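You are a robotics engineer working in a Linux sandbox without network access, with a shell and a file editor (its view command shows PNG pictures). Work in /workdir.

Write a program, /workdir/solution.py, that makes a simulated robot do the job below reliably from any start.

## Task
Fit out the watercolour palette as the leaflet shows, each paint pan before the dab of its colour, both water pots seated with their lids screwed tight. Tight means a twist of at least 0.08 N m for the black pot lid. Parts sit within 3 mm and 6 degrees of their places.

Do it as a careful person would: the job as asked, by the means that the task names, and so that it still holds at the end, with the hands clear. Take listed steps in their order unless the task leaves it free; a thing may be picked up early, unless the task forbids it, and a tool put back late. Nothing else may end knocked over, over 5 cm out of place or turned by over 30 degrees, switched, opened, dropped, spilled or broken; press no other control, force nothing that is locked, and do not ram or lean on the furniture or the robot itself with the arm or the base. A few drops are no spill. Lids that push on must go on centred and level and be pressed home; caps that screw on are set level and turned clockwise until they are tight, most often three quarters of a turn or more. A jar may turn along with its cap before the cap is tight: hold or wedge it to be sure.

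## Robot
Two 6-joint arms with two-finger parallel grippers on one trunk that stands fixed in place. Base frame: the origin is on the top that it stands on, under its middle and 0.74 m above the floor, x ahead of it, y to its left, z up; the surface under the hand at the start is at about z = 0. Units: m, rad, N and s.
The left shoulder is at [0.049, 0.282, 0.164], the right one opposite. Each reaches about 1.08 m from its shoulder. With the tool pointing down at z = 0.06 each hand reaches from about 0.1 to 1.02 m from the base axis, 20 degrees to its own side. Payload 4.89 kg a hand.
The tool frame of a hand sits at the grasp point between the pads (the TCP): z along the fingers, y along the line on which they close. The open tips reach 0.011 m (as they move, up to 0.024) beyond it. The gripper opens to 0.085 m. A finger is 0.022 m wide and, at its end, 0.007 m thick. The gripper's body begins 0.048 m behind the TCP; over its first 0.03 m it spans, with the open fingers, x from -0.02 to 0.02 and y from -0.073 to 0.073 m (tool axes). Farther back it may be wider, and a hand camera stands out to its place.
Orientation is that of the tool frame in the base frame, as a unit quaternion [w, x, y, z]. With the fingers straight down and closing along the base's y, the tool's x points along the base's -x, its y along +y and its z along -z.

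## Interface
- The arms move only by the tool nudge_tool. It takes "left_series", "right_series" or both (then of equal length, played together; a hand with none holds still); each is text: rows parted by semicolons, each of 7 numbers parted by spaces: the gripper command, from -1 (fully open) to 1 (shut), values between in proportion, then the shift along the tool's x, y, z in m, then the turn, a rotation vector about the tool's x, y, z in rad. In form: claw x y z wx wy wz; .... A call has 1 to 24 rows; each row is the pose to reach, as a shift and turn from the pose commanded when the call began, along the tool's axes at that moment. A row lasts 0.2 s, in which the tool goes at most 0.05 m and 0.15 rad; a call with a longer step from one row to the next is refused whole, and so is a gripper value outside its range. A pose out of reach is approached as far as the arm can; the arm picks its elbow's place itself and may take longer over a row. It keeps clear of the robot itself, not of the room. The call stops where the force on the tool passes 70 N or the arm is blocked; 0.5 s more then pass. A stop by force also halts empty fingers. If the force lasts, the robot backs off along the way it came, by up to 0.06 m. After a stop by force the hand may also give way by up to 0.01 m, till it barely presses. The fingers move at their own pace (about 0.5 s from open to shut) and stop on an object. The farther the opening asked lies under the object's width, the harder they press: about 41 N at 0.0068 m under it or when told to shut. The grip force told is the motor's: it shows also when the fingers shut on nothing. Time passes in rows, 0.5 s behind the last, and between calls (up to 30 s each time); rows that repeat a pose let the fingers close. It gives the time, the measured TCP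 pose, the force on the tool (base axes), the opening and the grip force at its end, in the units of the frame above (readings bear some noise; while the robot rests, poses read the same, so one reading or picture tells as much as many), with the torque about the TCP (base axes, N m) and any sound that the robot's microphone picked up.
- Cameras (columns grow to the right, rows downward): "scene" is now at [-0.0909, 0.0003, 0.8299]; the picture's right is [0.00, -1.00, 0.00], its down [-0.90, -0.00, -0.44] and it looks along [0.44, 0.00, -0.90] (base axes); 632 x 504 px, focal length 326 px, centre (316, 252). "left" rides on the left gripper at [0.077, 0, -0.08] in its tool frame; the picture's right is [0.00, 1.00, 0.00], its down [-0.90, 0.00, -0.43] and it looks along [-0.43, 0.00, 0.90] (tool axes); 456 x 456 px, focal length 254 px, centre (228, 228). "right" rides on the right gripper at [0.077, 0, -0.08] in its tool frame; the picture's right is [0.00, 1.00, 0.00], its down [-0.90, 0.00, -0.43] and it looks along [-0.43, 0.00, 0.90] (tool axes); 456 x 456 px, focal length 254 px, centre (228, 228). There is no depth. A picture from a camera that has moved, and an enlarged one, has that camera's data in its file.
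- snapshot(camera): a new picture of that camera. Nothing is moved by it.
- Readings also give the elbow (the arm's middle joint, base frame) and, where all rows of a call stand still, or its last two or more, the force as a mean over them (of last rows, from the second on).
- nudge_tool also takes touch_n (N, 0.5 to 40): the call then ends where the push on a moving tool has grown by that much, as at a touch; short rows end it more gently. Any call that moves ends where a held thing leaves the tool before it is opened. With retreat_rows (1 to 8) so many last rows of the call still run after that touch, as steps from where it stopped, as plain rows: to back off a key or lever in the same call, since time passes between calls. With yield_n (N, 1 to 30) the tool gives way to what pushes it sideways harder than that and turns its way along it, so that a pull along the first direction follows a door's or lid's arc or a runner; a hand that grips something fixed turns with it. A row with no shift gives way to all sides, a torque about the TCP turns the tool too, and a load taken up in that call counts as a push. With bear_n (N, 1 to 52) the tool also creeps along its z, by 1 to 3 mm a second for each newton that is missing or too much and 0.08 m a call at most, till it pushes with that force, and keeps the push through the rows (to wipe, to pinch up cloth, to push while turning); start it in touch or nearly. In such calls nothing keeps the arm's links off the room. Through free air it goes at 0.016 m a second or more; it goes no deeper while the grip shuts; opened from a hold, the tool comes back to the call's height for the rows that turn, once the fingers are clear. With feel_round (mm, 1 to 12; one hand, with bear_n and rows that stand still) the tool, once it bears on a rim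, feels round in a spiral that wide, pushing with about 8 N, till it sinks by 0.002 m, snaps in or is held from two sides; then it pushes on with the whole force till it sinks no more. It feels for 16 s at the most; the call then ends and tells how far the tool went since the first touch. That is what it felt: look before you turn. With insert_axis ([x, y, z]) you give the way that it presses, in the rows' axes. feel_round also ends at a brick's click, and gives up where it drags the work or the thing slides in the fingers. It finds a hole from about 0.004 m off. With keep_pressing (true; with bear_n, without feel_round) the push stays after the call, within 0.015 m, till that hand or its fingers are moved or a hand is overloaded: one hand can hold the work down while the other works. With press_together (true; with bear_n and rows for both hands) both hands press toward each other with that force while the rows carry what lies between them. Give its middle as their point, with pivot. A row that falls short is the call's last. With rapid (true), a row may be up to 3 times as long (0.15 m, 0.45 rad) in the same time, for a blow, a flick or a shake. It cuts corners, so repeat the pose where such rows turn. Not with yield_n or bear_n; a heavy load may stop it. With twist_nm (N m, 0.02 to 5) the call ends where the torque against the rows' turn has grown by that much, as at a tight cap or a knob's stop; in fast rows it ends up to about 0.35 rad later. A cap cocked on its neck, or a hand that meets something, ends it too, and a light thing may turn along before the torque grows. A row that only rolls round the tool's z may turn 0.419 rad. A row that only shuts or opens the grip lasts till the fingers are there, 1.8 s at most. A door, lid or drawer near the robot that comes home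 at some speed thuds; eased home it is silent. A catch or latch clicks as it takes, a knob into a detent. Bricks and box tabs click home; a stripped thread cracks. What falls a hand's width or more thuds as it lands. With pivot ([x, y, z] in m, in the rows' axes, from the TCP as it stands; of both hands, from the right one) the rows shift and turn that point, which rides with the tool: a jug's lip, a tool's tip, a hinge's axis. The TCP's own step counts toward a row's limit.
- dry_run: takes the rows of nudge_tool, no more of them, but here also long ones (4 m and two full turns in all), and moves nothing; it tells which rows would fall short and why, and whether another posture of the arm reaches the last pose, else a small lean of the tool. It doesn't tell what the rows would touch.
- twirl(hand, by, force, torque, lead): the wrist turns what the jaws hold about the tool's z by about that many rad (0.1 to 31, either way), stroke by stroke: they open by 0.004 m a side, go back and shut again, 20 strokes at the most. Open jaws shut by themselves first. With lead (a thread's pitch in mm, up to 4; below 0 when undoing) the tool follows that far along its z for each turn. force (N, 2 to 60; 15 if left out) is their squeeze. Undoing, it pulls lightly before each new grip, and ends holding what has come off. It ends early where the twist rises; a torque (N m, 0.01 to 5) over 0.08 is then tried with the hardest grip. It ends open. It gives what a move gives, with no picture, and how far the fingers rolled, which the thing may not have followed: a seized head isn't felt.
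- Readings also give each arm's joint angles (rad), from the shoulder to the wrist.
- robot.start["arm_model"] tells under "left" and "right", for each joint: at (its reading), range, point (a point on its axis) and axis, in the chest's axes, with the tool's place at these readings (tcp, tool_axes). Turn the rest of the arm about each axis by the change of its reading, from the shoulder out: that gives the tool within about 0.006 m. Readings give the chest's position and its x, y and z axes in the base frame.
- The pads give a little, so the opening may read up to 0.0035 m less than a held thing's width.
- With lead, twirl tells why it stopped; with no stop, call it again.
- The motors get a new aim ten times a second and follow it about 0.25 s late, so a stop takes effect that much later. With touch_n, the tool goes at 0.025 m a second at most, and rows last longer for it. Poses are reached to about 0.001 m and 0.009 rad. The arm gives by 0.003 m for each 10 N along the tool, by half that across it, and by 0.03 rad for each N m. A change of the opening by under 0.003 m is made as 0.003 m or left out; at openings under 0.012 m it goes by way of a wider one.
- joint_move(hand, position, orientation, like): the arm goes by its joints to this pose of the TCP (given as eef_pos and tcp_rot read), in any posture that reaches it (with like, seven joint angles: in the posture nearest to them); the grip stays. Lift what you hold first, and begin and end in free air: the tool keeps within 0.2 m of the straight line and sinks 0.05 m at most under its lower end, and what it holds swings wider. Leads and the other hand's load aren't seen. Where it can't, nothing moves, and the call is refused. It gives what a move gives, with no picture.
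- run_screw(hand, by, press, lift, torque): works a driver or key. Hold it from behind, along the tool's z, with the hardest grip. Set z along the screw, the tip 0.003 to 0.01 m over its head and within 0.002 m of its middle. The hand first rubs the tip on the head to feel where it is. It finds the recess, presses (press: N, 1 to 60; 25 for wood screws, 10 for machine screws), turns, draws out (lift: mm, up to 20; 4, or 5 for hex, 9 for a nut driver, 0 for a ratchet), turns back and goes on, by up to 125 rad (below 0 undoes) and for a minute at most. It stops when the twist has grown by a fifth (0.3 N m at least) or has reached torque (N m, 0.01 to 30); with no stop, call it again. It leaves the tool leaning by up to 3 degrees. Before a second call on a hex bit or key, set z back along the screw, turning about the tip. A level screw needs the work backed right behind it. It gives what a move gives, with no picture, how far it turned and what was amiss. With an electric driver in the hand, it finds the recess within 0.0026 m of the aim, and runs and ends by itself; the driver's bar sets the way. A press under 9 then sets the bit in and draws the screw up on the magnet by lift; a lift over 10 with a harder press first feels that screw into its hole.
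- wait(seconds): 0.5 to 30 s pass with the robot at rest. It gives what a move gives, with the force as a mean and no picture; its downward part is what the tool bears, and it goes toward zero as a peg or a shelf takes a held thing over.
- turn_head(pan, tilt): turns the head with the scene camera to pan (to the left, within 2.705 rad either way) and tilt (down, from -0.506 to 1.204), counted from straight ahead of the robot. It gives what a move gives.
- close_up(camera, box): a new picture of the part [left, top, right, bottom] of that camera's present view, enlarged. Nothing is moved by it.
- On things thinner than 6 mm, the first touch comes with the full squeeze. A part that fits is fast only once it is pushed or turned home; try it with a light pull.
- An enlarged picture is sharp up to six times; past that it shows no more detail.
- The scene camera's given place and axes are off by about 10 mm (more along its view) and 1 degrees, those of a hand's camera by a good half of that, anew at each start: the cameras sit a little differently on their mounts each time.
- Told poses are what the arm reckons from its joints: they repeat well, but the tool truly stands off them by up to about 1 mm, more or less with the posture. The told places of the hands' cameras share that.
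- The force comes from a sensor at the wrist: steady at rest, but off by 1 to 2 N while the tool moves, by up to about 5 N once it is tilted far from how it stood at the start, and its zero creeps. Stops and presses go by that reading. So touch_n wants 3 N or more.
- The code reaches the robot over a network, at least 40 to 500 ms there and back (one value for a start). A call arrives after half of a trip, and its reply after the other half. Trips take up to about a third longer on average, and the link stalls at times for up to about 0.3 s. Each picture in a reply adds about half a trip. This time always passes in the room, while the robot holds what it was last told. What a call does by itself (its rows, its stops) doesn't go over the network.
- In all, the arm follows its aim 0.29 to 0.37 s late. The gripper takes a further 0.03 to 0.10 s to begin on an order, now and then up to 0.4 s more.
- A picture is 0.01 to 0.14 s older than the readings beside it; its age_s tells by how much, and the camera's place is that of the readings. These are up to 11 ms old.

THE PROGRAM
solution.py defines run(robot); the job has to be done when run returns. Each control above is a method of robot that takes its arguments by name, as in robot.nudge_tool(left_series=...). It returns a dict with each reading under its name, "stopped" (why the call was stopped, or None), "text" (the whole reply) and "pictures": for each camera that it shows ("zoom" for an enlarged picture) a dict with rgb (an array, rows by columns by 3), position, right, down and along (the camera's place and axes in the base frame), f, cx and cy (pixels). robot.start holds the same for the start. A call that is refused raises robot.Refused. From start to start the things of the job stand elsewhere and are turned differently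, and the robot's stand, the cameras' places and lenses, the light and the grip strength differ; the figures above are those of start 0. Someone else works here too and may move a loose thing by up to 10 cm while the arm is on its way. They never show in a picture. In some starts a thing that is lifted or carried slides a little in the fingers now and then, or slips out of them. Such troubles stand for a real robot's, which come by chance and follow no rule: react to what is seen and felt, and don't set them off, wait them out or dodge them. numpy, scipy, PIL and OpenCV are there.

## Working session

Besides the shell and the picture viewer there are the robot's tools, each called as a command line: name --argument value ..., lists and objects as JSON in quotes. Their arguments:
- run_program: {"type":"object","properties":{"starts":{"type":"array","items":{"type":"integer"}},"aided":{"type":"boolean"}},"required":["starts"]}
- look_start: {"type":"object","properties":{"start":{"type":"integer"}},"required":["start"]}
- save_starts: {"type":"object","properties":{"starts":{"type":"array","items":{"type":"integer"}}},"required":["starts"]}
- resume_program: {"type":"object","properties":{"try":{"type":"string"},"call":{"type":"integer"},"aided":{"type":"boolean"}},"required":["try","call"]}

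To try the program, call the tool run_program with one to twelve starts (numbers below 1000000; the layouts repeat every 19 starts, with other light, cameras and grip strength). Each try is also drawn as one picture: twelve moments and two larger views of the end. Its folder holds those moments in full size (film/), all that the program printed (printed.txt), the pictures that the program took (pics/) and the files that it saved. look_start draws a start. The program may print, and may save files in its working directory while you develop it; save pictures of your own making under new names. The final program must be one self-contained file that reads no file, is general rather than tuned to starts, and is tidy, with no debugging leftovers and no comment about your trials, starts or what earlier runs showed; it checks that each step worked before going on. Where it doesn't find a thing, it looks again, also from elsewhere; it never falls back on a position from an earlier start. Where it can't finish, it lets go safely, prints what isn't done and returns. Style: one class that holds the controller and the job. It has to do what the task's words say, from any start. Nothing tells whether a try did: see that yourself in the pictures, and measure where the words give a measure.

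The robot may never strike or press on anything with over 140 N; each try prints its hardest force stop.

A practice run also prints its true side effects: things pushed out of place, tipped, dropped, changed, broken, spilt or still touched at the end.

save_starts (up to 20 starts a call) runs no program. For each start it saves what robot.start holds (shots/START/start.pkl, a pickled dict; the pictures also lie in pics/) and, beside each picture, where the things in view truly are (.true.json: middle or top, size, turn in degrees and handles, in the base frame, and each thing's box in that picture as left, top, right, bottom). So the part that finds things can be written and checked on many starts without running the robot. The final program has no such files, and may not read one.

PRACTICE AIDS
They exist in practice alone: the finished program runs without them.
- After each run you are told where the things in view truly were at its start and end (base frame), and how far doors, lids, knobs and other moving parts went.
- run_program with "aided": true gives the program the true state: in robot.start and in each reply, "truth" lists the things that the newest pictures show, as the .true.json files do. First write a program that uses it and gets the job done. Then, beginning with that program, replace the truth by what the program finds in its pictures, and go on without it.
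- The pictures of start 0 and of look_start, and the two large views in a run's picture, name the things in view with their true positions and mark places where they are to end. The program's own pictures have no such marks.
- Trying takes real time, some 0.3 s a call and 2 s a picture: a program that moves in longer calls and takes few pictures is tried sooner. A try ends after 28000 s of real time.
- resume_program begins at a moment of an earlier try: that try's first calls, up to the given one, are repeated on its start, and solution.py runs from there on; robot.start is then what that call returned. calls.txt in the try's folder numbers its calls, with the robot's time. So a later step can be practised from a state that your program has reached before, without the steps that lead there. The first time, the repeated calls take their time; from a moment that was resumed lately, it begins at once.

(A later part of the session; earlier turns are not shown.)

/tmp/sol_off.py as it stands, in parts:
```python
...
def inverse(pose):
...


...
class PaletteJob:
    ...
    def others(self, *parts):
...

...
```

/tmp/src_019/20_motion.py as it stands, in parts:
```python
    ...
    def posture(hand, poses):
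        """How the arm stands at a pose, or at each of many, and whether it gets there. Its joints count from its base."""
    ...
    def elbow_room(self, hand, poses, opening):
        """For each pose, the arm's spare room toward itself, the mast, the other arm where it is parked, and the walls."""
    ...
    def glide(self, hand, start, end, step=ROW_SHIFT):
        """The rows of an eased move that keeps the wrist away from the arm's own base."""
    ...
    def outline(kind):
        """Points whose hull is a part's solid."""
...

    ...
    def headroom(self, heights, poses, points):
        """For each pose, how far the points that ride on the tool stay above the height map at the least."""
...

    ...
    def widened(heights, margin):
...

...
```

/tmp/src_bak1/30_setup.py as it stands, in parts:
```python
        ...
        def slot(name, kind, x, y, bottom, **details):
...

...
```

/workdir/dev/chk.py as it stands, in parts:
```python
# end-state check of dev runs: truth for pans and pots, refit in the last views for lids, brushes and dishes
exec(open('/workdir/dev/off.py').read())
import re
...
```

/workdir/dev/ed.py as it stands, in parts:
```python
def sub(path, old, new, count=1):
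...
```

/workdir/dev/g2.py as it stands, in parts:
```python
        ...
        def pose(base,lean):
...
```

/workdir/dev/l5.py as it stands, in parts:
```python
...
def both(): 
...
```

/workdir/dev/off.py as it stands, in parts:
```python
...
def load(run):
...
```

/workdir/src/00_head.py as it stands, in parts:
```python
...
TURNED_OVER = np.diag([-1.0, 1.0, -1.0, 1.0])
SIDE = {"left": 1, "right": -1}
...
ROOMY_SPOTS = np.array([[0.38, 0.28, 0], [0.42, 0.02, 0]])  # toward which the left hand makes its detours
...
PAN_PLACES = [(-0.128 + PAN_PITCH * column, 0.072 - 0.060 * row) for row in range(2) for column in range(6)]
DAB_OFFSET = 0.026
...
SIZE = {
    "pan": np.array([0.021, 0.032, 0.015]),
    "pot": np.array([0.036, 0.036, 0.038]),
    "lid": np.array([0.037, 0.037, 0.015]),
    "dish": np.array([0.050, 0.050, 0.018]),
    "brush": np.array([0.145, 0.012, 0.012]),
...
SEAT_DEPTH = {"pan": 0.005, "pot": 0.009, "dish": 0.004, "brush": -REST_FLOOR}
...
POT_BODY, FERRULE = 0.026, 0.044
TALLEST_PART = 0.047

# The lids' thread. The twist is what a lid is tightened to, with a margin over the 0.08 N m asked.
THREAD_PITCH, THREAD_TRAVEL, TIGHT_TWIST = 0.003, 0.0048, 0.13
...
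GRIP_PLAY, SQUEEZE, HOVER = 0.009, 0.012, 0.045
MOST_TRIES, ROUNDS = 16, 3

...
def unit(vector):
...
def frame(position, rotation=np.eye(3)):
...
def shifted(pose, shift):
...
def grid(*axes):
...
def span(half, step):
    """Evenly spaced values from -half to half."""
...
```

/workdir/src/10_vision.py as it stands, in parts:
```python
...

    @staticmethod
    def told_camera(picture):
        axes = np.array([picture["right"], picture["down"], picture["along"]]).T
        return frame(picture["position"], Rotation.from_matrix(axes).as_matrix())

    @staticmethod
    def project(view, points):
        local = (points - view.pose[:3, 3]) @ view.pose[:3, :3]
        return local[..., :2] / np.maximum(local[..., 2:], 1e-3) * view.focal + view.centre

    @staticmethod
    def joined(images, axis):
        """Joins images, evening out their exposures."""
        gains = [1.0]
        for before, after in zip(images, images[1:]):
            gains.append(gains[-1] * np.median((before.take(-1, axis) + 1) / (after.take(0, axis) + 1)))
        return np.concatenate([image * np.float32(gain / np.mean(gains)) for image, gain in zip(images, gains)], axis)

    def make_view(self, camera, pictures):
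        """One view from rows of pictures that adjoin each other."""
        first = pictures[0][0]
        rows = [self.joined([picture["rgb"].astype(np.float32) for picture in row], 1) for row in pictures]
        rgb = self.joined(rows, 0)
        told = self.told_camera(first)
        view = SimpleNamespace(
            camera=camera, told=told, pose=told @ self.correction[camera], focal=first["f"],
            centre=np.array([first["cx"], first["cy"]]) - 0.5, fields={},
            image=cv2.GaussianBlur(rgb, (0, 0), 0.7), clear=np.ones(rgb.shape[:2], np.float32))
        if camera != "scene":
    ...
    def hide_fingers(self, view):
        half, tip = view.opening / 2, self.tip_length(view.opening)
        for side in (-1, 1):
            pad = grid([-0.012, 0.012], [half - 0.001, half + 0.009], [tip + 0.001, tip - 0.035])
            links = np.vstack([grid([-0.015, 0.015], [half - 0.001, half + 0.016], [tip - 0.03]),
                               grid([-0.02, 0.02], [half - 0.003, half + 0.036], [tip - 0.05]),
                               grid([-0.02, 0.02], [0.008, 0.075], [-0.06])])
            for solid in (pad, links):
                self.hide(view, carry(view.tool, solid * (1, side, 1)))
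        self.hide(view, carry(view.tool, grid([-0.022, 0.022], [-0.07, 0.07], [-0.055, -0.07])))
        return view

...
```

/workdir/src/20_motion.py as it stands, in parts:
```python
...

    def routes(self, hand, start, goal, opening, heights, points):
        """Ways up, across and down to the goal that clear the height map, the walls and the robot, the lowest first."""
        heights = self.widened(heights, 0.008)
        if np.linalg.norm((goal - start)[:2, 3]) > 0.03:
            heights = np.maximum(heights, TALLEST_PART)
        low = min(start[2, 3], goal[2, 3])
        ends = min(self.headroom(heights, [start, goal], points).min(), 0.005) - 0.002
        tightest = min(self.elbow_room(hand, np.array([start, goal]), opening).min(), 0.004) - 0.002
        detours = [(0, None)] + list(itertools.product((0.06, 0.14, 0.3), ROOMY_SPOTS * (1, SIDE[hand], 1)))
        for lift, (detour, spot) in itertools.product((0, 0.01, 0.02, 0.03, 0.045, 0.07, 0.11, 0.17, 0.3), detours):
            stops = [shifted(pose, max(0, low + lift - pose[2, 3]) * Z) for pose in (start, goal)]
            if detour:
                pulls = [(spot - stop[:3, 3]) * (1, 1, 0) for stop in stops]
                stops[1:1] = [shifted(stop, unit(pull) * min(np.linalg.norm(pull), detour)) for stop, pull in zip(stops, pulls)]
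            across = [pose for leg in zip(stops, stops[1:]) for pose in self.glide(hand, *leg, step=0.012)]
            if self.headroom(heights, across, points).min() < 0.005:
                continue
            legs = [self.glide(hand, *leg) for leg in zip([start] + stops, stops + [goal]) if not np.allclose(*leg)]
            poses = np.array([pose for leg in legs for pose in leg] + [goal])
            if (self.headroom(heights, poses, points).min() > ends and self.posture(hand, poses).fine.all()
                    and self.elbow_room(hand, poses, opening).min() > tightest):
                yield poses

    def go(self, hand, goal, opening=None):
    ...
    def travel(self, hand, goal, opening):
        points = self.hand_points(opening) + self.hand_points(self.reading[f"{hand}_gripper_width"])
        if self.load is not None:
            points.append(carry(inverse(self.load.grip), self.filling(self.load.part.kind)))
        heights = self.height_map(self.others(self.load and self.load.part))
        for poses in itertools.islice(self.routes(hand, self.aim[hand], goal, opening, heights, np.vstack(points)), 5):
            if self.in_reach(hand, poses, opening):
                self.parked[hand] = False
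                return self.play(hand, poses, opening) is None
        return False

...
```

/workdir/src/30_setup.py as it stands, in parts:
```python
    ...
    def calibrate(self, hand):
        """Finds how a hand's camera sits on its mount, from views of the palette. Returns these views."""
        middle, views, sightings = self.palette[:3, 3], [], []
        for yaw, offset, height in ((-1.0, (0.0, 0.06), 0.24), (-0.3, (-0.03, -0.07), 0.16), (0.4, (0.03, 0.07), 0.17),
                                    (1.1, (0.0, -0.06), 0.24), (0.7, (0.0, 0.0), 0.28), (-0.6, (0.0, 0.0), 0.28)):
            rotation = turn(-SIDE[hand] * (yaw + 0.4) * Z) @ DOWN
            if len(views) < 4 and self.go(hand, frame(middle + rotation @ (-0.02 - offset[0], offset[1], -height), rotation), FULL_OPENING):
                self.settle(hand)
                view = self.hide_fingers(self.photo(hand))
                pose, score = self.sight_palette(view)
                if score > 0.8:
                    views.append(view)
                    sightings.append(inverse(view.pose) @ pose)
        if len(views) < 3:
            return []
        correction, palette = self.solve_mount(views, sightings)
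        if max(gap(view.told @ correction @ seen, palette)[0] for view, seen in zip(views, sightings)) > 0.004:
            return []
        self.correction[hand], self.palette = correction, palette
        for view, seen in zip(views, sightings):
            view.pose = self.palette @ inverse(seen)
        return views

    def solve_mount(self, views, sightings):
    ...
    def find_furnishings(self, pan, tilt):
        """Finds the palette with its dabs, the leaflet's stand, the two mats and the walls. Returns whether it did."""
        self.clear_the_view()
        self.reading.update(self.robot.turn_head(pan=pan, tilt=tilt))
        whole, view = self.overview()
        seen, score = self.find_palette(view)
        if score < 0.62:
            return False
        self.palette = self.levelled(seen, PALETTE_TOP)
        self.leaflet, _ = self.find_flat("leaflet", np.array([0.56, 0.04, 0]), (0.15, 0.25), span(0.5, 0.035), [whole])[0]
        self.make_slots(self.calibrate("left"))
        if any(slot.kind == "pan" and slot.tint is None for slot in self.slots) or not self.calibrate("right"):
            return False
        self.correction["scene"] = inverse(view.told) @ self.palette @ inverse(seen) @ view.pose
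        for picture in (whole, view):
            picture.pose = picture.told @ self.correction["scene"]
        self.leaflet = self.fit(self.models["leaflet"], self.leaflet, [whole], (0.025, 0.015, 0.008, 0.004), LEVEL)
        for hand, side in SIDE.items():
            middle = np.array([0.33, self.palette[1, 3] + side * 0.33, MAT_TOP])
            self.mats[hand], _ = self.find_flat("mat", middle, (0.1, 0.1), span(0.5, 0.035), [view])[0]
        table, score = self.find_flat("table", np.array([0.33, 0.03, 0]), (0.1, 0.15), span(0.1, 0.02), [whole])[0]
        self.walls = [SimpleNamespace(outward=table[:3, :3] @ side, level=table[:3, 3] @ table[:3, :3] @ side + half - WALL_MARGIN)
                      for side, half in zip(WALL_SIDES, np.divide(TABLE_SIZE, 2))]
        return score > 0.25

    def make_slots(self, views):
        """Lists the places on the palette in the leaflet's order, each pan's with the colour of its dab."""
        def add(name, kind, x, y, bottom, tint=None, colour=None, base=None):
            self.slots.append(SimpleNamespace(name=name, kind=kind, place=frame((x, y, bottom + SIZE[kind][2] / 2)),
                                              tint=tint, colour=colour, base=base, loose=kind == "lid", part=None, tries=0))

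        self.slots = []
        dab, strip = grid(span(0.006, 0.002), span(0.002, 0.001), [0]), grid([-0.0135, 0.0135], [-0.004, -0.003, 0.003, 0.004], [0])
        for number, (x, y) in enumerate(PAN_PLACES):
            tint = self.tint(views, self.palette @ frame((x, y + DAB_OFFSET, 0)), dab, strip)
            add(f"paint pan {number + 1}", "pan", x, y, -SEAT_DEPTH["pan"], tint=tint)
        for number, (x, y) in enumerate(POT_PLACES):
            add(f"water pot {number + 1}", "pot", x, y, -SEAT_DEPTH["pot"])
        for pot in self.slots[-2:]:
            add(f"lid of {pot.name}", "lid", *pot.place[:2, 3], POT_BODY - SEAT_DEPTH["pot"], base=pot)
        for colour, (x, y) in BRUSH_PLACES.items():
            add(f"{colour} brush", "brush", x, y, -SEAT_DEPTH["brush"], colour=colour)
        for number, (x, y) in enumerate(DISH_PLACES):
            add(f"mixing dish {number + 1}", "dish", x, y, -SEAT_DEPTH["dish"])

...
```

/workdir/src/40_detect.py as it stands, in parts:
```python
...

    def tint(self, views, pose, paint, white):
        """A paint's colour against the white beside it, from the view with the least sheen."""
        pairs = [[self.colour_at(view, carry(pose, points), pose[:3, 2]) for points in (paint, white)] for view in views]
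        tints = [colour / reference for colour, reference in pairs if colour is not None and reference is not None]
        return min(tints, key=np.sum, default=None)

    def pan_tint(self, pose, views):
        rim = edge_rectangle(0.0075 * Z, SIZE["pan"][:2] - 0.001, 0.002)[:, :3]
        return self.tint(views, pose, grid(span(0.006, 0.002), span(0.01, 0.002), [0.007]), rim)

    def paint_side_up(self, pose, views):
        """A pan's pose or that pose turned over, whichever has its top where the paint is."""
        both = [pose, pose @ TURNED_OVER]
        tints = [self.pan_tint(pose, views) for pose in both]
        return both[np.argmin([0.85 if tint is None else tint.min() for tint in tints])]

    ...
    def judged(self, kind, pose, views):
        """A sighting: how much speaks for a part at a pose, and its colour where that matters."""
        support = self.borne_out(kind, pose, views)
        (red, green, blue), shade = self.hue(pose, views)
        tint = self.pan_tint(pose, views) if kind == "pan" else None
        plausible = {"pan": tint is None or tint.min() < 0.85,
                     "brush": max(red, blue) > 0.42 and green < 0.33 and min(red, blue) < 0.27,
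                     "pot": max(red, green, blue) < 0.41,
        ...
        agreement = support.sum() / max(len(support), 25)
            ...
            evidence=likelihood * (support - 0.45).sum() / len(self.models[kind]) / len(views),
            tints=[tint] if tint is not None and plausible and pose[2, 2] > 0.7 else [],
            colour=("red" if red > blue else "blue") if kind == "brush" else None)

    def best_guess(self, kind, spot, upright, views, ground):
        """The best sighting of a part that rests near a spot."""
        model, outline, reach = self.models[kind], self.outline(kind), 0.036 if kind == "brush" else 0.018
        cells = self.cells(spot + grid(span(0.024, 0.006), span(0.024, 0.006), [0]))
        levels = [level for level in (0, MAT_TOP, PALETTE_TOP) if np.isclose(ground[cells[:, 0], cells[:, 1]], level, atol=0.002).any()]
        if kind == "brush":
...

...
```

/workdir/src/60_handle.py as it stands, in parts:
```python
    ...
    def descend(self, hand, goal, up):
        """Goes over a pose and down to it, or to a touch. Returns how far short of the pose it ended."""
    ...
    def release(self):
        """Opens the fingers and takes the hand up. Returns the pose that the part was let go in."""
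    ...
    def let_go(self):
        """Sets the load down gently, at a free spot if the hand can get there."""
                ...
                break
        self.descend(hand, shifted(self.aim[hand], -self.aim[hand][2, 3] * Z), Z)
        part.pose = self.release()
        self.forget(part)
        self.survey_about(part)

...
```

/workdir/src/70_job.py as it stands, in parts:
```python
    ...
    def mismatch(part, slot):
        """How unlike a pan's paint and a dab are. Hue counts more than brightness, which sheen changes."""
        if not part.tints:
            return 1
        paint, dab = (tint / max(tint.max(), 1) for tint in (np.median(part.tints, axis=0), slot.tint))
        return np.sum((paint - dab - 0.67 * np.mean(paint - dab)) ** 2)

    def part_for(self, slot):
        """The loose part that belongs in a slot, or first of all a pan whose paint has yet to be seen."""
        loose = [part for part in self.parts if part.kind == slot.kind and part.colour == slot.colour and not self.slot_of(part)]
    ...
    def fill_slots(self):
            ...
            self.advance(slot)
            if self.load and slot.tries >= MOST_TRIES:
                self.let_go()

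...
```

```bash
cd /workdir; export OMP_NUM_THREADS=1 OPENBLAS_NUM_THREADS=1; cat > /tmp/e.py <<'E'
exec(open('/workdir/dev/ed.py').read())
sub('40_detect.py','''        model, outline, reach = self.models[kind], self.outline(kind), 0.036 if kind == "brush" else 0.018
        cells = self.cells(spot + grid(span(0.024, 0.006), span(0.024, 0.006), [0]))
''','''        model, outline, reach = self.models[kind], self.outline(kind), np.clip(0.6 * SIZE[kind][0], 0.018, 0.036)
        cells = self.cells(spot + grid(span(reach + 0.006, 0.006), span(reach + 0.006, 0.006), [0]))
''')
sub('10_vision.py','[-0.055, -0.07]','[-0.053, -0.07]')
sub('20_motion.py','''    def routes(self, hand, start, goal, opening, heights, points):
        """Ways up, across and down to the goal that clear the height map, the walls and the robot, the lowest first."""
        heights = self.widened(heights, 0.008)
        if np.linalg.norm((goal - start)[:2, 3]) > 0.03:
            heights = np.maximum(heights, TALLEST_PART)
        low = min(start[2, 3], goal[2, 3])
        ends = min(self.headroom(heights, [start, goal], points).min(), 0.005) - 0.002
        tightest = min(self.elbow_room(hand, np.array([start, goal]), opening).min(), 0.004) - 0.002
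        detours = [(0, None)] + list(itertools.product((0.06, 0.14, 0.3), ROOMY_SPOTS * (1, SIDE[hand], 1)))
        for lift, (detour, spot) in itertools.product((0, 0.01, 0.02, 0.03, 0.045, 0.07, 0.11, 0.17, 0.3), detours):
            stops = [shifted(pose, max(0, low + lift - pose[2, 3]) * Z) for pose in (start, goal)]
            if detour:
                pulls = [(spot - stop[:3, 3]) * (1, 1, 0) for stop in stops]
                stops[1:1] = [shifted(stop, unit(pull) * min(np.linalg.norm(pull), detour)) for stop, pull in zip(stops, pulls)]
            across = [pose for leg in zip(stops, stops[1:]) for pose in self.glide(hand, *leg, step=0.012)]
            if self.headroom(heights, across, points).min() < 0.005:
                continue
            legs = [self.glide(hand, *leg) for leg in zip([start] + stops, stops + [goal]) if not np.allclose(*leg)]
            poses = np.array([pose for leg in legs for pose in leg] + [goal])
            if (self.headroom(heights, poses, points).min() > ends and self.posture(hand, poses).fine.all()
                    and self.elbow_room(hand, poses, opening).min() > tightest):
                yield poses
''','''    @staticmethod
    def stopovers(hand, start, goal):
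        """Lists of poses to pass through between two poses, the lowest first: straight over, or round by a roomy spot."""
        low = min(start[2, 3], goal[2, 3])
        for lift in (0, 0.01, 0.02, 0.03, 0.045, 0.07, 0.11, 0.17, 0.3):
            raised = [shifted(pose, max(0, low + lift - pose[2, 3]) * Z) for pose in (start, goal)]
            yield raised
            for detour, spot in itertools.product((0.06, 0.14, 0.3), ROOMY_SPOTS * (1, SIDE[hand], 1)):
                pulls = [(spot - pose[:3, 3]) * (1, 1, 0) for pose in raised]
                aside = [shifted(pose, unit(pull) * min(np.linalg.norm(pull), detour)) for pose, pull in zip(raised, pulls)]
                yield [raised[0], *aside, raised[1]]
                if lift:
                    yield aside

    def routes(self, hand, start, goal, opening, heights, points):
        """Ways up, across and down to the goal that clear the height map, the walls and the robot."""
        heights = self.widened(heights, 0.008)
        if np.linalg.norm((goal - start)[:2, 3]) > 0.03:
            heights = np.maximum(heights, TALLEST_PART)
        ends = min(self.headroom(heights, [start, goal], points).min(), 0.005) - 0.002
        tightest = min(self.elbow_room(hand, np.array([start, goal]), opening).min(), 0.004) - 0.002
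        for stops in self.stopovers(hand, start, goal):
            legs, clearances = list(zip([start] + stops, stops + [goal])), [ends] + [0.005] * (len(stops) - 1) + [ends]
            if all(self.headroom(heights, self.glide(hand, *leg, step=0.012), points).min() > least for leg, least in zip(legs, clearances)):
                poses = np.array([pose for leg in legs if not np.allclose(*leg) for pose in self.glide(hand, *leg)] + [goal])
                if self.posture(hand, poses).fine.all() and self.elbow_room(hand, poses, opening).min() > tightest:
                    yield poses
''')
sub('20_motion.py','np.vstack(points)), 5):','np.vstack(points)), 9):')
sub('00_head.py','MOST_TRIES, ROUNDS = 16, 3','MOST_TRIES, MOST_SETBACKS, ROUNDS = 24, 6, 3')
sub('70_job.py','''            if self.load and slot.tries >= MOST_TRIES:
                self.let_go()''','''            if self.load and (slot.tries >= MOST_TRIES or self.load.setbacks >= MOST_SETBACKS):
                self.let_go()''')
sub('60_handle.py','''        self.descend(hand, shifted(self.aim[hand], -self.aim[hand][2, 3] * Z), Z)
        part.pose = self.release()''','''        self.descend(hand, shifted(self.aim[hand], -self.aim[hand][2, 3] * Z), Z)
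        self.failures.append((hand, self.aim[hand]))
        part.pose = self.release()''')
E
python /tmp/e.py
cat > dev/t1.py <<'E'
# dab tints per calibration view (with the fingers hidden again), and pan tints, for many runs
exec(open('/workdir/dev/off.py').read())
out=[]
dab, strip = grid(span(0.006, 0.002), span(0.002, 0.001), [0]), grid([-0.0135, 0.0135], [-0.004, -0.003, 0.003, 0.004], [0])
for run in sys.argv[1:]:
    d,job=load(run); D={'left':[], 'right':[]}
    for v in d['dbg']:
        if v['tag']=='cal' and v['camera']!='scene':
            v=dict(v); im=cv2.imdecode(v.pop('rgb'),1).astype(np.float32); cl=cv2.imdecode(v.pop('clear'),0).astype(np.float32)
            v=job.hide_fingers(SimpleNamespace(**v,image=im,clear=cl,fields={}))
            t=[job.tint([v],v.items[0][1]@frame((x,y+DAB_OFFSET,0)),dab,strip) for x,y in PAN_PLACES]
            D[v.camera].append([np.full(3,np.nan) if q is None else q for q in t])
    P=[s.part.tints for s in d['slots'][:12]]
    if run.endswith('026_start125'): P[2],P[9]=P[9],P[2]
    out.append(dict(run=run,D=D,P=P,old=[s.tint for s in d['slots'][:12]]))
pickle.dump(out,open('/tmp/t1.pkl','wb'))
E
time python dev/t1.py runs/016_* runs/017_* runs/018_* runs/019_* runs/025_* runs/026_*
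cat > /tmp/t2.py <<'E'
import pickle,numpy as np,itertools,warnings
warnings.simplefilter('ignore')
from scipy.optimize import linear_sum_assignment
np.set_printoptions(precision=2,suppress=True,linewidth=200)
R=pickle.load(open('/tmp/t1.pkl','rb'))
def mm(p,d):
    p,d=(t/max(t.max(),1) for t in (p,d)); return np.sum((p-d-0.67*np.mean(p-d))**2)
def margin(C):
    best=np.inf;w=None
    for i in range(12):
        c=C.copy(); c[i,i]=1e3; r,k=linear_sum_assignment(c); m=c[r,k].sum()-np.trace(C)
        if m<best: best,w=m,[(a,b) for a,b in zip(r,k) if a!=b]
    return best,w
def dabs(r,how):
    L,Rr=np.array(r['D']['left']),np.array(r['D']['right'])
    if how=='old': return np.array(r['old'])
    if how=='medL': return np.nanmedian(L,0)
    if how=='medLR': return np.nanmedian(np.vstack([L,Rr]),0)
    if how=='minL': return np.array([L[np.nanargmin(L[:,i].sum(1)),i] for i in range(12)])
for how in ('old','minL','medL','medLR'):
  for pan in ('first','two'):
    for f,fn in (('sq',lambda c:c),('cauchy',lambda c:0.02*np.log1p(c/0.02))):
        ms=[]
        for r in R:
            D=dabs(r,how); P=[p[0] if pan=='first' else np.median(p[:2],0) for p in r['P']]
            C=fn(np.array([[mm(p,d) for p in P] for d in D])); ms.append(margin(C))
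        m=np.array([x[0] for x in ms]); o=np.argsort(m)[:4]
        print(how,pan,f,(m[o]*1000).round(1),round(np.median(m)*1000,1),[ms[i][1] for i in o[:2]].__repr__().replace('np.int64',''))
A=np.array([dabs(r,'medLR') for r in R]); print(np.c_[A.mean(0),A.std(0)]); P=np.array([[p[0] for p in r['P']] for r in R]); print(np.c_[P.mean(0),P.std(0)])
E
python /tmp/t2.py
```

```text
old first sq [-110.6   23.    41.1   41.3] 61.9 [[((2), (9)), ((9), (2))], [((9), (11)), ((11), (9))]]
old first cauchy [-0.  12.3 14.9 19.5] 31.7 [[((2), (11)), ((11), (2))], [((10), (11)), ((11), (10))]]
old two sq [-109.8   37.4   42.9   44.4] 60.5 [[((2), (9)), ((9), (2))], [((9), (11)), ((11), (9))]]
old two cauchy [-0.  17.8 21.2 23.6] 32.3 [[((2), (11)), ((11), (2))], [((2), (9)), ((9), (2))]]
minL first sq [-2.7 22.3 41.3 41.3] 61.9 [[((3), (8)), ((8), (3))], [((9), (11)), ((11), (9))]]
minL first cauchy [-1.8 12.  21.  21.3] 31.5 [[((3), (8)), ((8), (3))], [((10), (11)), ((11), (10))]]
minL two sq [-1.1 36.9 42.7 44.6] 60.7 [[((3), (8)), ((8), (3))], [((9), (11)), ((11), (9))]]
minL two cauchy [-2.2 21.  23.6 25.1] 32.5 [[((3), (8)), ((8), (3))], [((9), (11)), ((11), (9))]]
medL first sq [-18.5  50.8  52.5  53.2] 64.4 [[((6), (10)), ((7), (8)), ((8), (7)), ((10), (6))], [((9), (11)), ((11), (9))]]
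medL first cauchy [-4.5 28.3 32.1 32.2] 36.8 [[((0), (8)), ((1), (2)), ((2), (1)), ((8), (0)), ((9), (11)), ((11), (9))], [((10), (11)), ((11), (10))]]
medL two sq [-25.9  50.1  55.3  55.9] 61.9 [[((6), (10)), ((7), (8)), ((8), (7)), ((9), (11)), ((10), (6)), ((11), (9))], [((9), (11)), ((11), (9))]]
medL two cauchy [-2.2 31.1 31.1 31.5] 36.0 [[((1), (2)), ((2), (1)), ((9), (11)), ((11), (9))], [((10), (11)), ((11), (10))]]
medLR first sq [-19.8  51.   53.8  54.4] 64.0 [[((6), (10)), ((10), (6))], [((9), (11)), ((11), (9))]]
medLR first cauchy [-8.5 26.  32.5 32.9] 36.8 [[((0), (8)), ((4), (5)), ((5), (4)), ((8), (0)), ((9), (11)), ((11), (9))], [((10), (11)), ((11), (10))]]
medLR two sq [-28.4  54.5  55.1  56.7] 62.5 [[((6), (10)), ((9), (11)), ((10), (6)), ((11), (9))], [((9), (11)), ((11), (9))]]
medLR two cauchy [-4.8 31.  32.1 32.4] 36.1 [[((0), (8)), ((8), (0)), ((9), (11)), ((11), (9))], [((10), (11)), ((11), (10))]]
[[0.98 0.9  0.29 0.01 0.02 0.07]
 [0.97 0.57 0.27 0.01 0.03 0.06]
 [0.83 0.27 0.27 0.03 0.06 0.06]
 [1.   0.56 0.86 0.01 0.02 0.01]
 [0.49 0.32 0.77 0.04 0.05 0.02]
 [0.27 0.38 0.86 0.07 0.04 0.02]
 [0.27 0.7  0.74 0.08 0.02 0.01]
 [0.35 0.65 0.31 0.07 0.02 0.06]
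 [0.92 0.81 0.62 0.02 0.01 0.01]
 [0.5  0.34 0.29 0.04 0.05 0.05]
 [0.59 0.62 0.67 0.02 0.02 0.02]
 [0.27 0.27 0.29 0.06 0.05 0.04]]
[[1.08 0.94 0.25 0.05 0.05 0.08]
 [1.06 0.58 0.24 0.09 0.05 0.07]
 [0.91 0.28 0.27 0.04 0.04 0.05]
 [1.06 0.58 0.85 0.03 0.04 0.03]
 [0.53 0.33 0.78 0.04 0.04 0.04]
 [0.28 0.39 0.86 0.04 0.03 0.04]
 [0.26 0.72 0.74 0.05 0.05 0.05]
 [0.34 0.67 0.27 0.03 0.04 0.05]
 [0.97 0.83 0.6  0.03 0.03 0.03]
 [0.54 0.36 0.29 0.04 0.04 0.04]
 [0.63 0.65 0.67 0.04 0.04 0.05]
 [0.28 0.27 0.28 0.05 0.05 0.05]]
real	0m58.041s
user	0m40.917s
sys	0m1.465s
```

```bash
cd /workdir; export OMP_NUM_THREADS=1 OPENBLAS_NUM_THREADS=1; cat >> /tmp/t2.py <<'E'
for r in R:
    D=dabs(r,'medLR'); C=np.array([[mm(p[0],d) for p in r['P']] for d in D])
    if margin(C)[0]<0.04:
        print(r['run'],len(r['D']['left']),len(r['D']['right'])); print(np.hstack(r['D']['left'])); print(np.hstack(r['D']['right'])); print(np.array(r['old']))
E
python /tmp/t2.py | tail -40
```

```text
 [0.82 0.73 0.71 0.65 0.54 0.46 0.74 0.68 0.65 1.35 1.33 1.53 0.92 0.85 0.85 0.76 0.68 0.63 0.74 0.66 0.59 0.67 0.69 0.69 0.88 0.89 0.95 0.76 0.59 0.52 0.76 0.7  0.65 0.81 0.76 0.72 0.51 0.32 0.79
  0.42 0.24 0.71 0.49 0.3  0.77 0.48 0.32 0.73]
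 [0.94 0.87 0.82 0.6  0.48 0.38 0.74 0.67 0.64 1.24 1.46 1.64 1.05 1.11 1.18 0.77 0.71 0.66 0.88 0.77 0.7  0.73 0.65 0.51 0.87 0.9  0.93 1.   0.83 0.78 0.96 0.9  0.84 0.84 0.79 0.71 0.27 0.38 0.87
  0.16 0.27 0.8  0.24 0.36 0.86 0.27 0.37 0.81]
 [0.86 0.82 0.81 0.84 0.8  0.82  nan  nan  nan 0.79 0.67 0.57 0.86 0.76 0.69 0.89 0.86 0.83 0.91 0.92 0.92 0.98 0.99 1.04  nan  nan  nan 0.88 0.83 0.75 0.99 0.98 0.95 0.97 0.98 0.98 0.24 0.67 0.71
  0.21 0.67 0.71 0.18 0.53 0.56 0.24 0.69 0.74]
 [0.82 0.77 0.72 0.88 0.83 0.8  0.8  0.78 0.76 0.8  0.75 0.65 0.77 0.68 0.59 0.87 0.83 0.79 0.88 0.88 0.88 0.92 0.93 0.97 1.01 1.01 1.02 0.85 0.76 0.7  0.85 0.82 0.81 0.98 0.98 1.01 0.33 0.62 0.29
  0.31 0.63 0.26 0.32 0.64 0.29 0.33 0.62 0.28]
 [0.79 0.72 0.66 0.83 0.74 0.67 0.81 0.78 0.76 0.81 0.84 0.76 0.74 0.65 0.56 0.78 0.71 0.67 0.86 0.83 0.83 0.87 0.86 0.87 0.99 0.97 0.98 0.79 0.72 0.64 0.82 0.82 0.82 0.81 0.76 0.74 0.92 0.81 0.62
  0.91 0.8  0.6  0.94 0.83 0.62 0.91 0.8  0.62]
 [0.78 0.7  0.64 0.75 0.67 0.58 0.83 0.8  0.77 0.93 0.99 0.97 0.77 0.68 0.62 0.76 0.7  0.65 0.74 0.67 0.68 0.79 0.78 0.76 0.89 0.86 0.85 0.77 0.7  0.66 0.84 0.79 0.75 0.86 0.85 0.84 0.48 0.33 0.29
  0.48 0.32 0.27 0.49 0.32 0.27 0.5  0.35 0.3 ]
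 [0.67 0.6  0.55 0.69 0.58 0.49 0.84 0.77 0.7  0.98 1.05 1.14 0.78 0.74 0.71 0.7  0.65 0.58 0.55 0.47 0.41 0.79 0.76 0.75 0.92 0.93 0.92 0.77 0.66 0.6  0.75 0.69 0.63 0.8  0.76 0.75 0.64 0.67 0.72
  0.41 0.43 0.47 0.61 0.63 0.68 0.59 0.61 0.67]
 [0.83 0.77 0.73 0.71 0.59 0.49 0.68 0.61 0.54 1.17 1.35 1.35 0.9  0.86 0.89 0.73 0.65 0.58 0.59 0.47 0.31 0.76 0.74 0.67 0.79 0.78 0.77 1.11 1.04 0.98 0.77 0.67 0.64 0.78 0.71 0.65 0.3  0.29 0.31
  0.14 0.12 0.11 0.25 0.25 0.26 0.29 0.29 0.31]]
[[0.98 0.89 0.29 0.98 0.9  0.28  nan  nan  nan 1.   0.86 0.26]
 [0.96 0.57 0.29 0.97 0.58 0.26 1.35 0.76 0.25 1.   0.65 0.35]
 [0.75 0.23 0.21 0.92 0.27 0.27 0.74 0.16 0.14 0.88 0.3  0.31]
 [1.   0.55 0.85 0.97 0.5  0.8  1.06 0.52 0.87 1.02 0.55 0.87]
 [0.45 0.28 0.73 0.47 0.29 0.79 0.45 0.25 0.79 0.5  0.33 0.8 ]
 [0.22 0.33 0.81 0.24 0.35 0.88 0.18 0.31 0.87 0.28 0.39 0.89]
 [0.27 0.66 0.71 0.23 0.69 0.73 0.21 0.68 0.74 0.34 0.76 0.8 ]
 [0.38 0.66 0.32 0.34 0.65 0.27 0.31 0.64 0.27 0.44 0.73 0.4 ]
 [0.96 0.83 0.65 0.94 0.81 0.62 0.91 0.8  0.6  0.78 0.67 0.52]
 [0.45 0.3  0.25 0.53 0.34 0.29 0.48 0.33 0.28 0.5  0.37 0.34]
 [0.56 0.59 0.64 0.52 0.55 0.6  0.52 0.55 0.62 0.6  0.63 0.69]
 [0.22 0.22 0.23 0.28 0.28 0.3  0.16 0.16 0.17 0.31 0.31 0.33]]
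[[0.98 0.88 0.21]
 [0.97 0.55 0.21]
 [0.77 0.26 0.25]
 [0.98 0.52 0.82]
 [0.42 0.25 0.71]
 [0.16 0.28 0.8 ]
 [0.18 0.54 0.56]
 [0.31 0.63 0.26]
 [0.91 0.8  0.6 ]
 [0.48 0.32 0.27]
 [0.42 0.43 0.47]
 [0.14 0.13 0.12]]
```

```bash
cd /workdir; export OMP_NUM_THREADS=1 OPENBLAS_NUM_THREADS=1; cat > /tmp/e.py <<'E'
exec(open('/workdir/dev/ed.py').read())
sub('40_detect.py','''        """A paint's colour against the white beside it, from the view with the least sheen."""''','''        """A paint's colour against the white beside it, as most views have it, or None."""''')
sub('40_detect.py','''        return min(tints, key=np.sum, default=None)''','''        return np.median(tints, axis=0) if tints else None''')
sub('30_setup.py','''            view.pose = self.palette @ inverse(seen)
        return views''','''            view.pose = self.palette @ inverse(seen)
            self.hide_fingers(view)
        return views''')
sub('70_job.py','''        """How unlike a pan's paint and a dab are. Hue counts more than brightness, which sheen changes."""
        if not part.tints:
            return 1
        paint, dab = (tint / max(tint.max(), 1) for tint in (np.median(part.tints, axis=0), slot.tint))
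        return np.sum((paint - dab - 0.67 * np.mean(paint - dab)) ** 2)''','''        """How unlike a pan's paint and a dab are.

        Hue counts more than brightness, which sheen changes. The measure levels off, so that one misread colour displaces no others.
        """
        if not part.tints:
            return 1
        paint, dab = (tint / max(tint.max(), 1) for tint in (np.median(part.tints, axis=0), slot.tint))
        return np.log1p(np.sum((paint - dab - 0.67 * np.mean(paint - dab)) ** 2) / 0.02)''')
E
python /tmp/e.py
cat > dev/t2.py <<'E'
# margins of the colour assignment with the present code, from the first survey alone
exec(open('/workdir/dev/off.py').read())
NAMES='yellow orange red pink purple blue teal green beige brown grey black'.split()
def mk(v):
    v=dict(v); im=cv2.imdecode(v.pop('rgb'),1).astype(np.float32); cl=cv2.imdecode(v.pop('clear'),0).astype(np.float32); return SimpleNamespace(**v,image=im,clear=cl,fields={})
res=[]
for run in sys.argv[1:]:
    d,job=load(run); cal=[job.hide_fingers(mk(v)) for v in [v for v in d['dbg'] if v['tag']=='cal' and v['camera']=='left'][-4:]]
    job.palette=cal[0].items[0][1]; job.make_slots(cal); st=[mk(v) for v in [v for v in d['dbg'] if v['tag']=='stock'][3:6]]
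    T={}
    for r in [d['start']]+[r for _,_,r in d['log'][:st[-1].call] if isinstance(r,dict)]:
        for t in r.get('truth') or []: T[t['name']]=t['centre']
    pans=[p for k,p in st[0].items if k=='pan']; parts=[]
    for n in NAMES:
        p=min(pans,key=lambda p:np.linalg.norm(p[:3,3]-T[n+' paint pan'])); t=job.pan_tint(p,st); parts.append(SimpleNamespace(tints=[t] if t is not None and np.linalg.norm(p[:3,3]-T[n+' paint pan'])<0.01 else []))
    C=np.array([[job.mismatch(p,s) for p in parts] for s in job.slots[:12]]); best=np.inf
    for i in range(12):
        c=C.copy(); c[i,i]=1e3; r,k=linear_sum_assignment(c); best=min(best,c[r,k].sum()-np.trace(C))
    res.append((round(best,2),round(np.diag(C).max(),2),round(max(p.tints[0].min() for p in parts if p.tints),2),sum(not p.tints for p in parts),run[5:]))
for r in sorted(res)[:8]: print(*r)
print(np.median([r[0] for r in res]),max(r[1] for r in res),max(r[2] for r in res))
E
python dev/t2.py runs/016_* runs/017_* runs/018_* runs/019_* runs/025_* runs/026_*
```

```text
0.0 1.0 0.7 2 018_start14
0.0 1.0 0.71 2 019_start109
0.0 1.0 0.75 2 026_start128
0.57 1.0 0.62 1 025_start119
0.58 1.0 0.64 1 019_start100
0.66 1.0 0.62 1 016_start5
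0.86 1.0 0.65 1 025_start116
0.89 1.0 0.65 1 017_start2
1.5299999713897705 1.0 0.8
```

```bash
cd /workdir; export OMP_NUM_THREADS=1 OPENBLAS_NUM_THREADS=1; cat > /tmp/e.py <<'E'
exec(open('/workdir/dev/ed.py').read())
sub('40_detect.py','''    def tint(self, views, pose, paint, white):
        """A paint's colour against the white beside it, as most views have it, or None."""''','''    def tints(self, views, pose, paint, white):
        """A paint's colour against the white beside it, from each view that shows both."""''')
sub('40_detect.py','''        tints = [colour / reference for colour, reference in pairs if colour is not None and reference is not None]
        return np.median(tints, axis=0) if tints else None''','''        return [colour / reference for colour, reference in pairs if colour is not None and reference is not None]''')
sub('40_detect.py','def pan_tint(','def pan_tints(')
sub('40_detect.py','return self.tint(views, pose, grid','return self.tints(views, pose, grid')
sub('40_detect.py','''        both = [pose, pose @ TURNED_OVER]
        tints = [self.pan_tint(pose, views) for pose in both]
        return both[np.argmin([0.85 if tint is None else tint.min() for tint in tints])]''','''        return min(pose, pose @ TURNED_OVER, key=lambda side: np.min(self.pan_tints(side, views) or PALEST_PAINT))''')
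sub('40_detect.py','''        tint = self.pan_tint(pose, views) if kind == "pan" else None
        plausible = {"pan": tint is None or tint.min() < 0.85,''','''        tints = self.pan_tints(pose, views) if kind == "pan" else []
        plausible = {"pan": not tints or np.min(tints) < PALEST_PAINT,''')
sub('40_detect.py','''tints=[tint] if tint is not None and plausible and pose[2, 2] > 0.7 else [],''','''tints=tints if plausible and pose[2, 2] > 0.7 else [],''')
sub('00_head.py','''TALLEST_PART = 0.047
''','''TALLEST_PART = 0.047
PALEST_PAINT = 0.85  # every paint is darker than this share of white in one of its colours
''')
sub('30_setup.py','''slot.kind == "pan" and slot.tint is None''','''slot.kind == "pan" and len(slot.tints) < 2''')
sub('30_setup.py','bottom, tint=None, colour','bottom, tints=None, colour')
sub('30_setup.py','tint=tint, colour=colour','tints=tints, colour=colour')
sub('30_setup.py','tint = self.tint(views,','tints = self.tints(views,')
sub('30_setup.py','''-SEAT_DEPTH["pan"], tint=tint)''','''-SEAT_DEPTH["pan"], tints=tints)''')
sub('70_job.py','''(np.median(part.tints, axis=0), slot.tint))''','''(np.median(part.tints, axis=0), np.median(slot.tints, axis=0)))''')
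E
python /tmp/e.py; grep -n "tint" src/*.py | cut -c1-170
sed -i 's/t=job.pan_tint(p,st); parts.append(SimpleNamespace(tints=\[t\] if t is not None and/t=job.pan_tints(p,st); parts.append(SimpleNamespace(tints=t if/; s/max(p.tints\[0\].min() for/max(np.min(p.tints) for/; s/sum(not p.tints for p in parts),run/sum(not p.tints for p in parts),min(len(s.tints) for s in job.slots[:12]),run/; s/sorted(res)\[:8\]/sorted(res)[:16]/' dev/t2.py
echo "print(np.bincount([r[4] for r in res]))" >> dev/t2.py
python dev/t2.py runs/016_* runs/017_* runs/018_* runs/019_* runs/025_* runs/026_*
```

```text
src/30_setup.py:103:        if any(slot.kind == "pan" and len(slot.tints) < 2 for slot in self.slots) or not self.calibrate("right"):
src/30_setup.py:119:        def add(name, kind, x, y, bottom, tints=None, colour=None, base=None):
src/30_setup.py:121:                                              tints=tints, colour=colour, base=base, loose=kind == "lid", part=None, tries=0))
src/30_setup.py:126:            tints = self.tints(views, self.palette @ frame((x, y + DAB_OFFSET, 0)), dab, strip)
src/30_setup.py:127:            add(f"paint pan {number + 1}", "pan", x, y, -SEAT_DEPTH["pan"], tints=tints)
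src/40_detect.py:68:    def tints(self, views, pose, paint, white):
src/40_detect.py:73:    def pan_tints(self, pose, views):
src/40_detect.py:75:        return self.tints(views, pose, grid(span(0.006, 0.002), span(0.01, 0.002), [0.007]), rim)
src/40_detect.py:79:        return min(pose, pose @ TURNED_OVER, key=lambda side: np.min(self.pan_tints(side, views) or PALEST_PAINT))
src/40_detect.py:106:        tints = self.pan_tints(pose, views) if kind == "pan" else []
src/40_detect.py:107:        plausible = {"pan": not tints or np.min(tints) < PALEST_PAINT,
src/40_detect.py:117:            tints=tints if plausible and pose[2, 2] > 0.7 else [],
src/50_plan.py:153:        ready = part.pose[2, 2] > 0.7 and (kind != "pan" or part.tints) and not (load and load.setbacks > 2)
src/60_handle.py:57:        if kind == "pan" and best.pose[2, 2] > 0.7 and not part.tints + best.tints:
src/60_handle.py:60:        part.tints += best.tints
src/60_handle.py:65:        hand, planned, known = move.hand, part.pose @ move.grip, bool(part.tints)
src/60_handle.py:74:        if np.any(np.greater(gap(tool, planned), (0.004, 0.1))) or bool(part.tints) != known or self.part_for(slot) is not part:
src/70_job.py:10:        if not part.tints:
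src/70_job.py:12:        paint, dab = (tint / max(tint.max(), 1) for tint in (np.median(part.tints, axis=0), np.median(slot.tints, axis=0)))
src/70_job.py:20:        unseen = [part for part in loose if not part.tints]
0.0 1.0 0.67 2 4 019_start109
0.0 1.0 0.68 2 4 018_start14
0.0 1.0 0.68 2 4 026_start128
0.57 1.0 0.6 1 4 025_start119
0.58 1.0 0.6 1 4 019_start100
0.66 1.0 0.6 1 4 016_start5
0.86 1.0 0.65 1 3 025_start116
0.89 1.0 0.64 1 4 017_start2
0.92 1.0 0.58 1 3 017_start6
0.98 1.0 0.57 1 4 019_start101
0.99 1.0 0.64 1 4 025_start115
1.09 1.0 0.61 1 4 018_start0
1.1 1.0 0.63 1 3 017_start1
1.12 1.0 0.62 1 4 025_start114
1.13 1.0 0.56 1 3 026_start120
1.14 1.0 0.6 1 2 018_start17
1.5299999713897705 1.0 0.69
[ 0  0  6 20 23]
```

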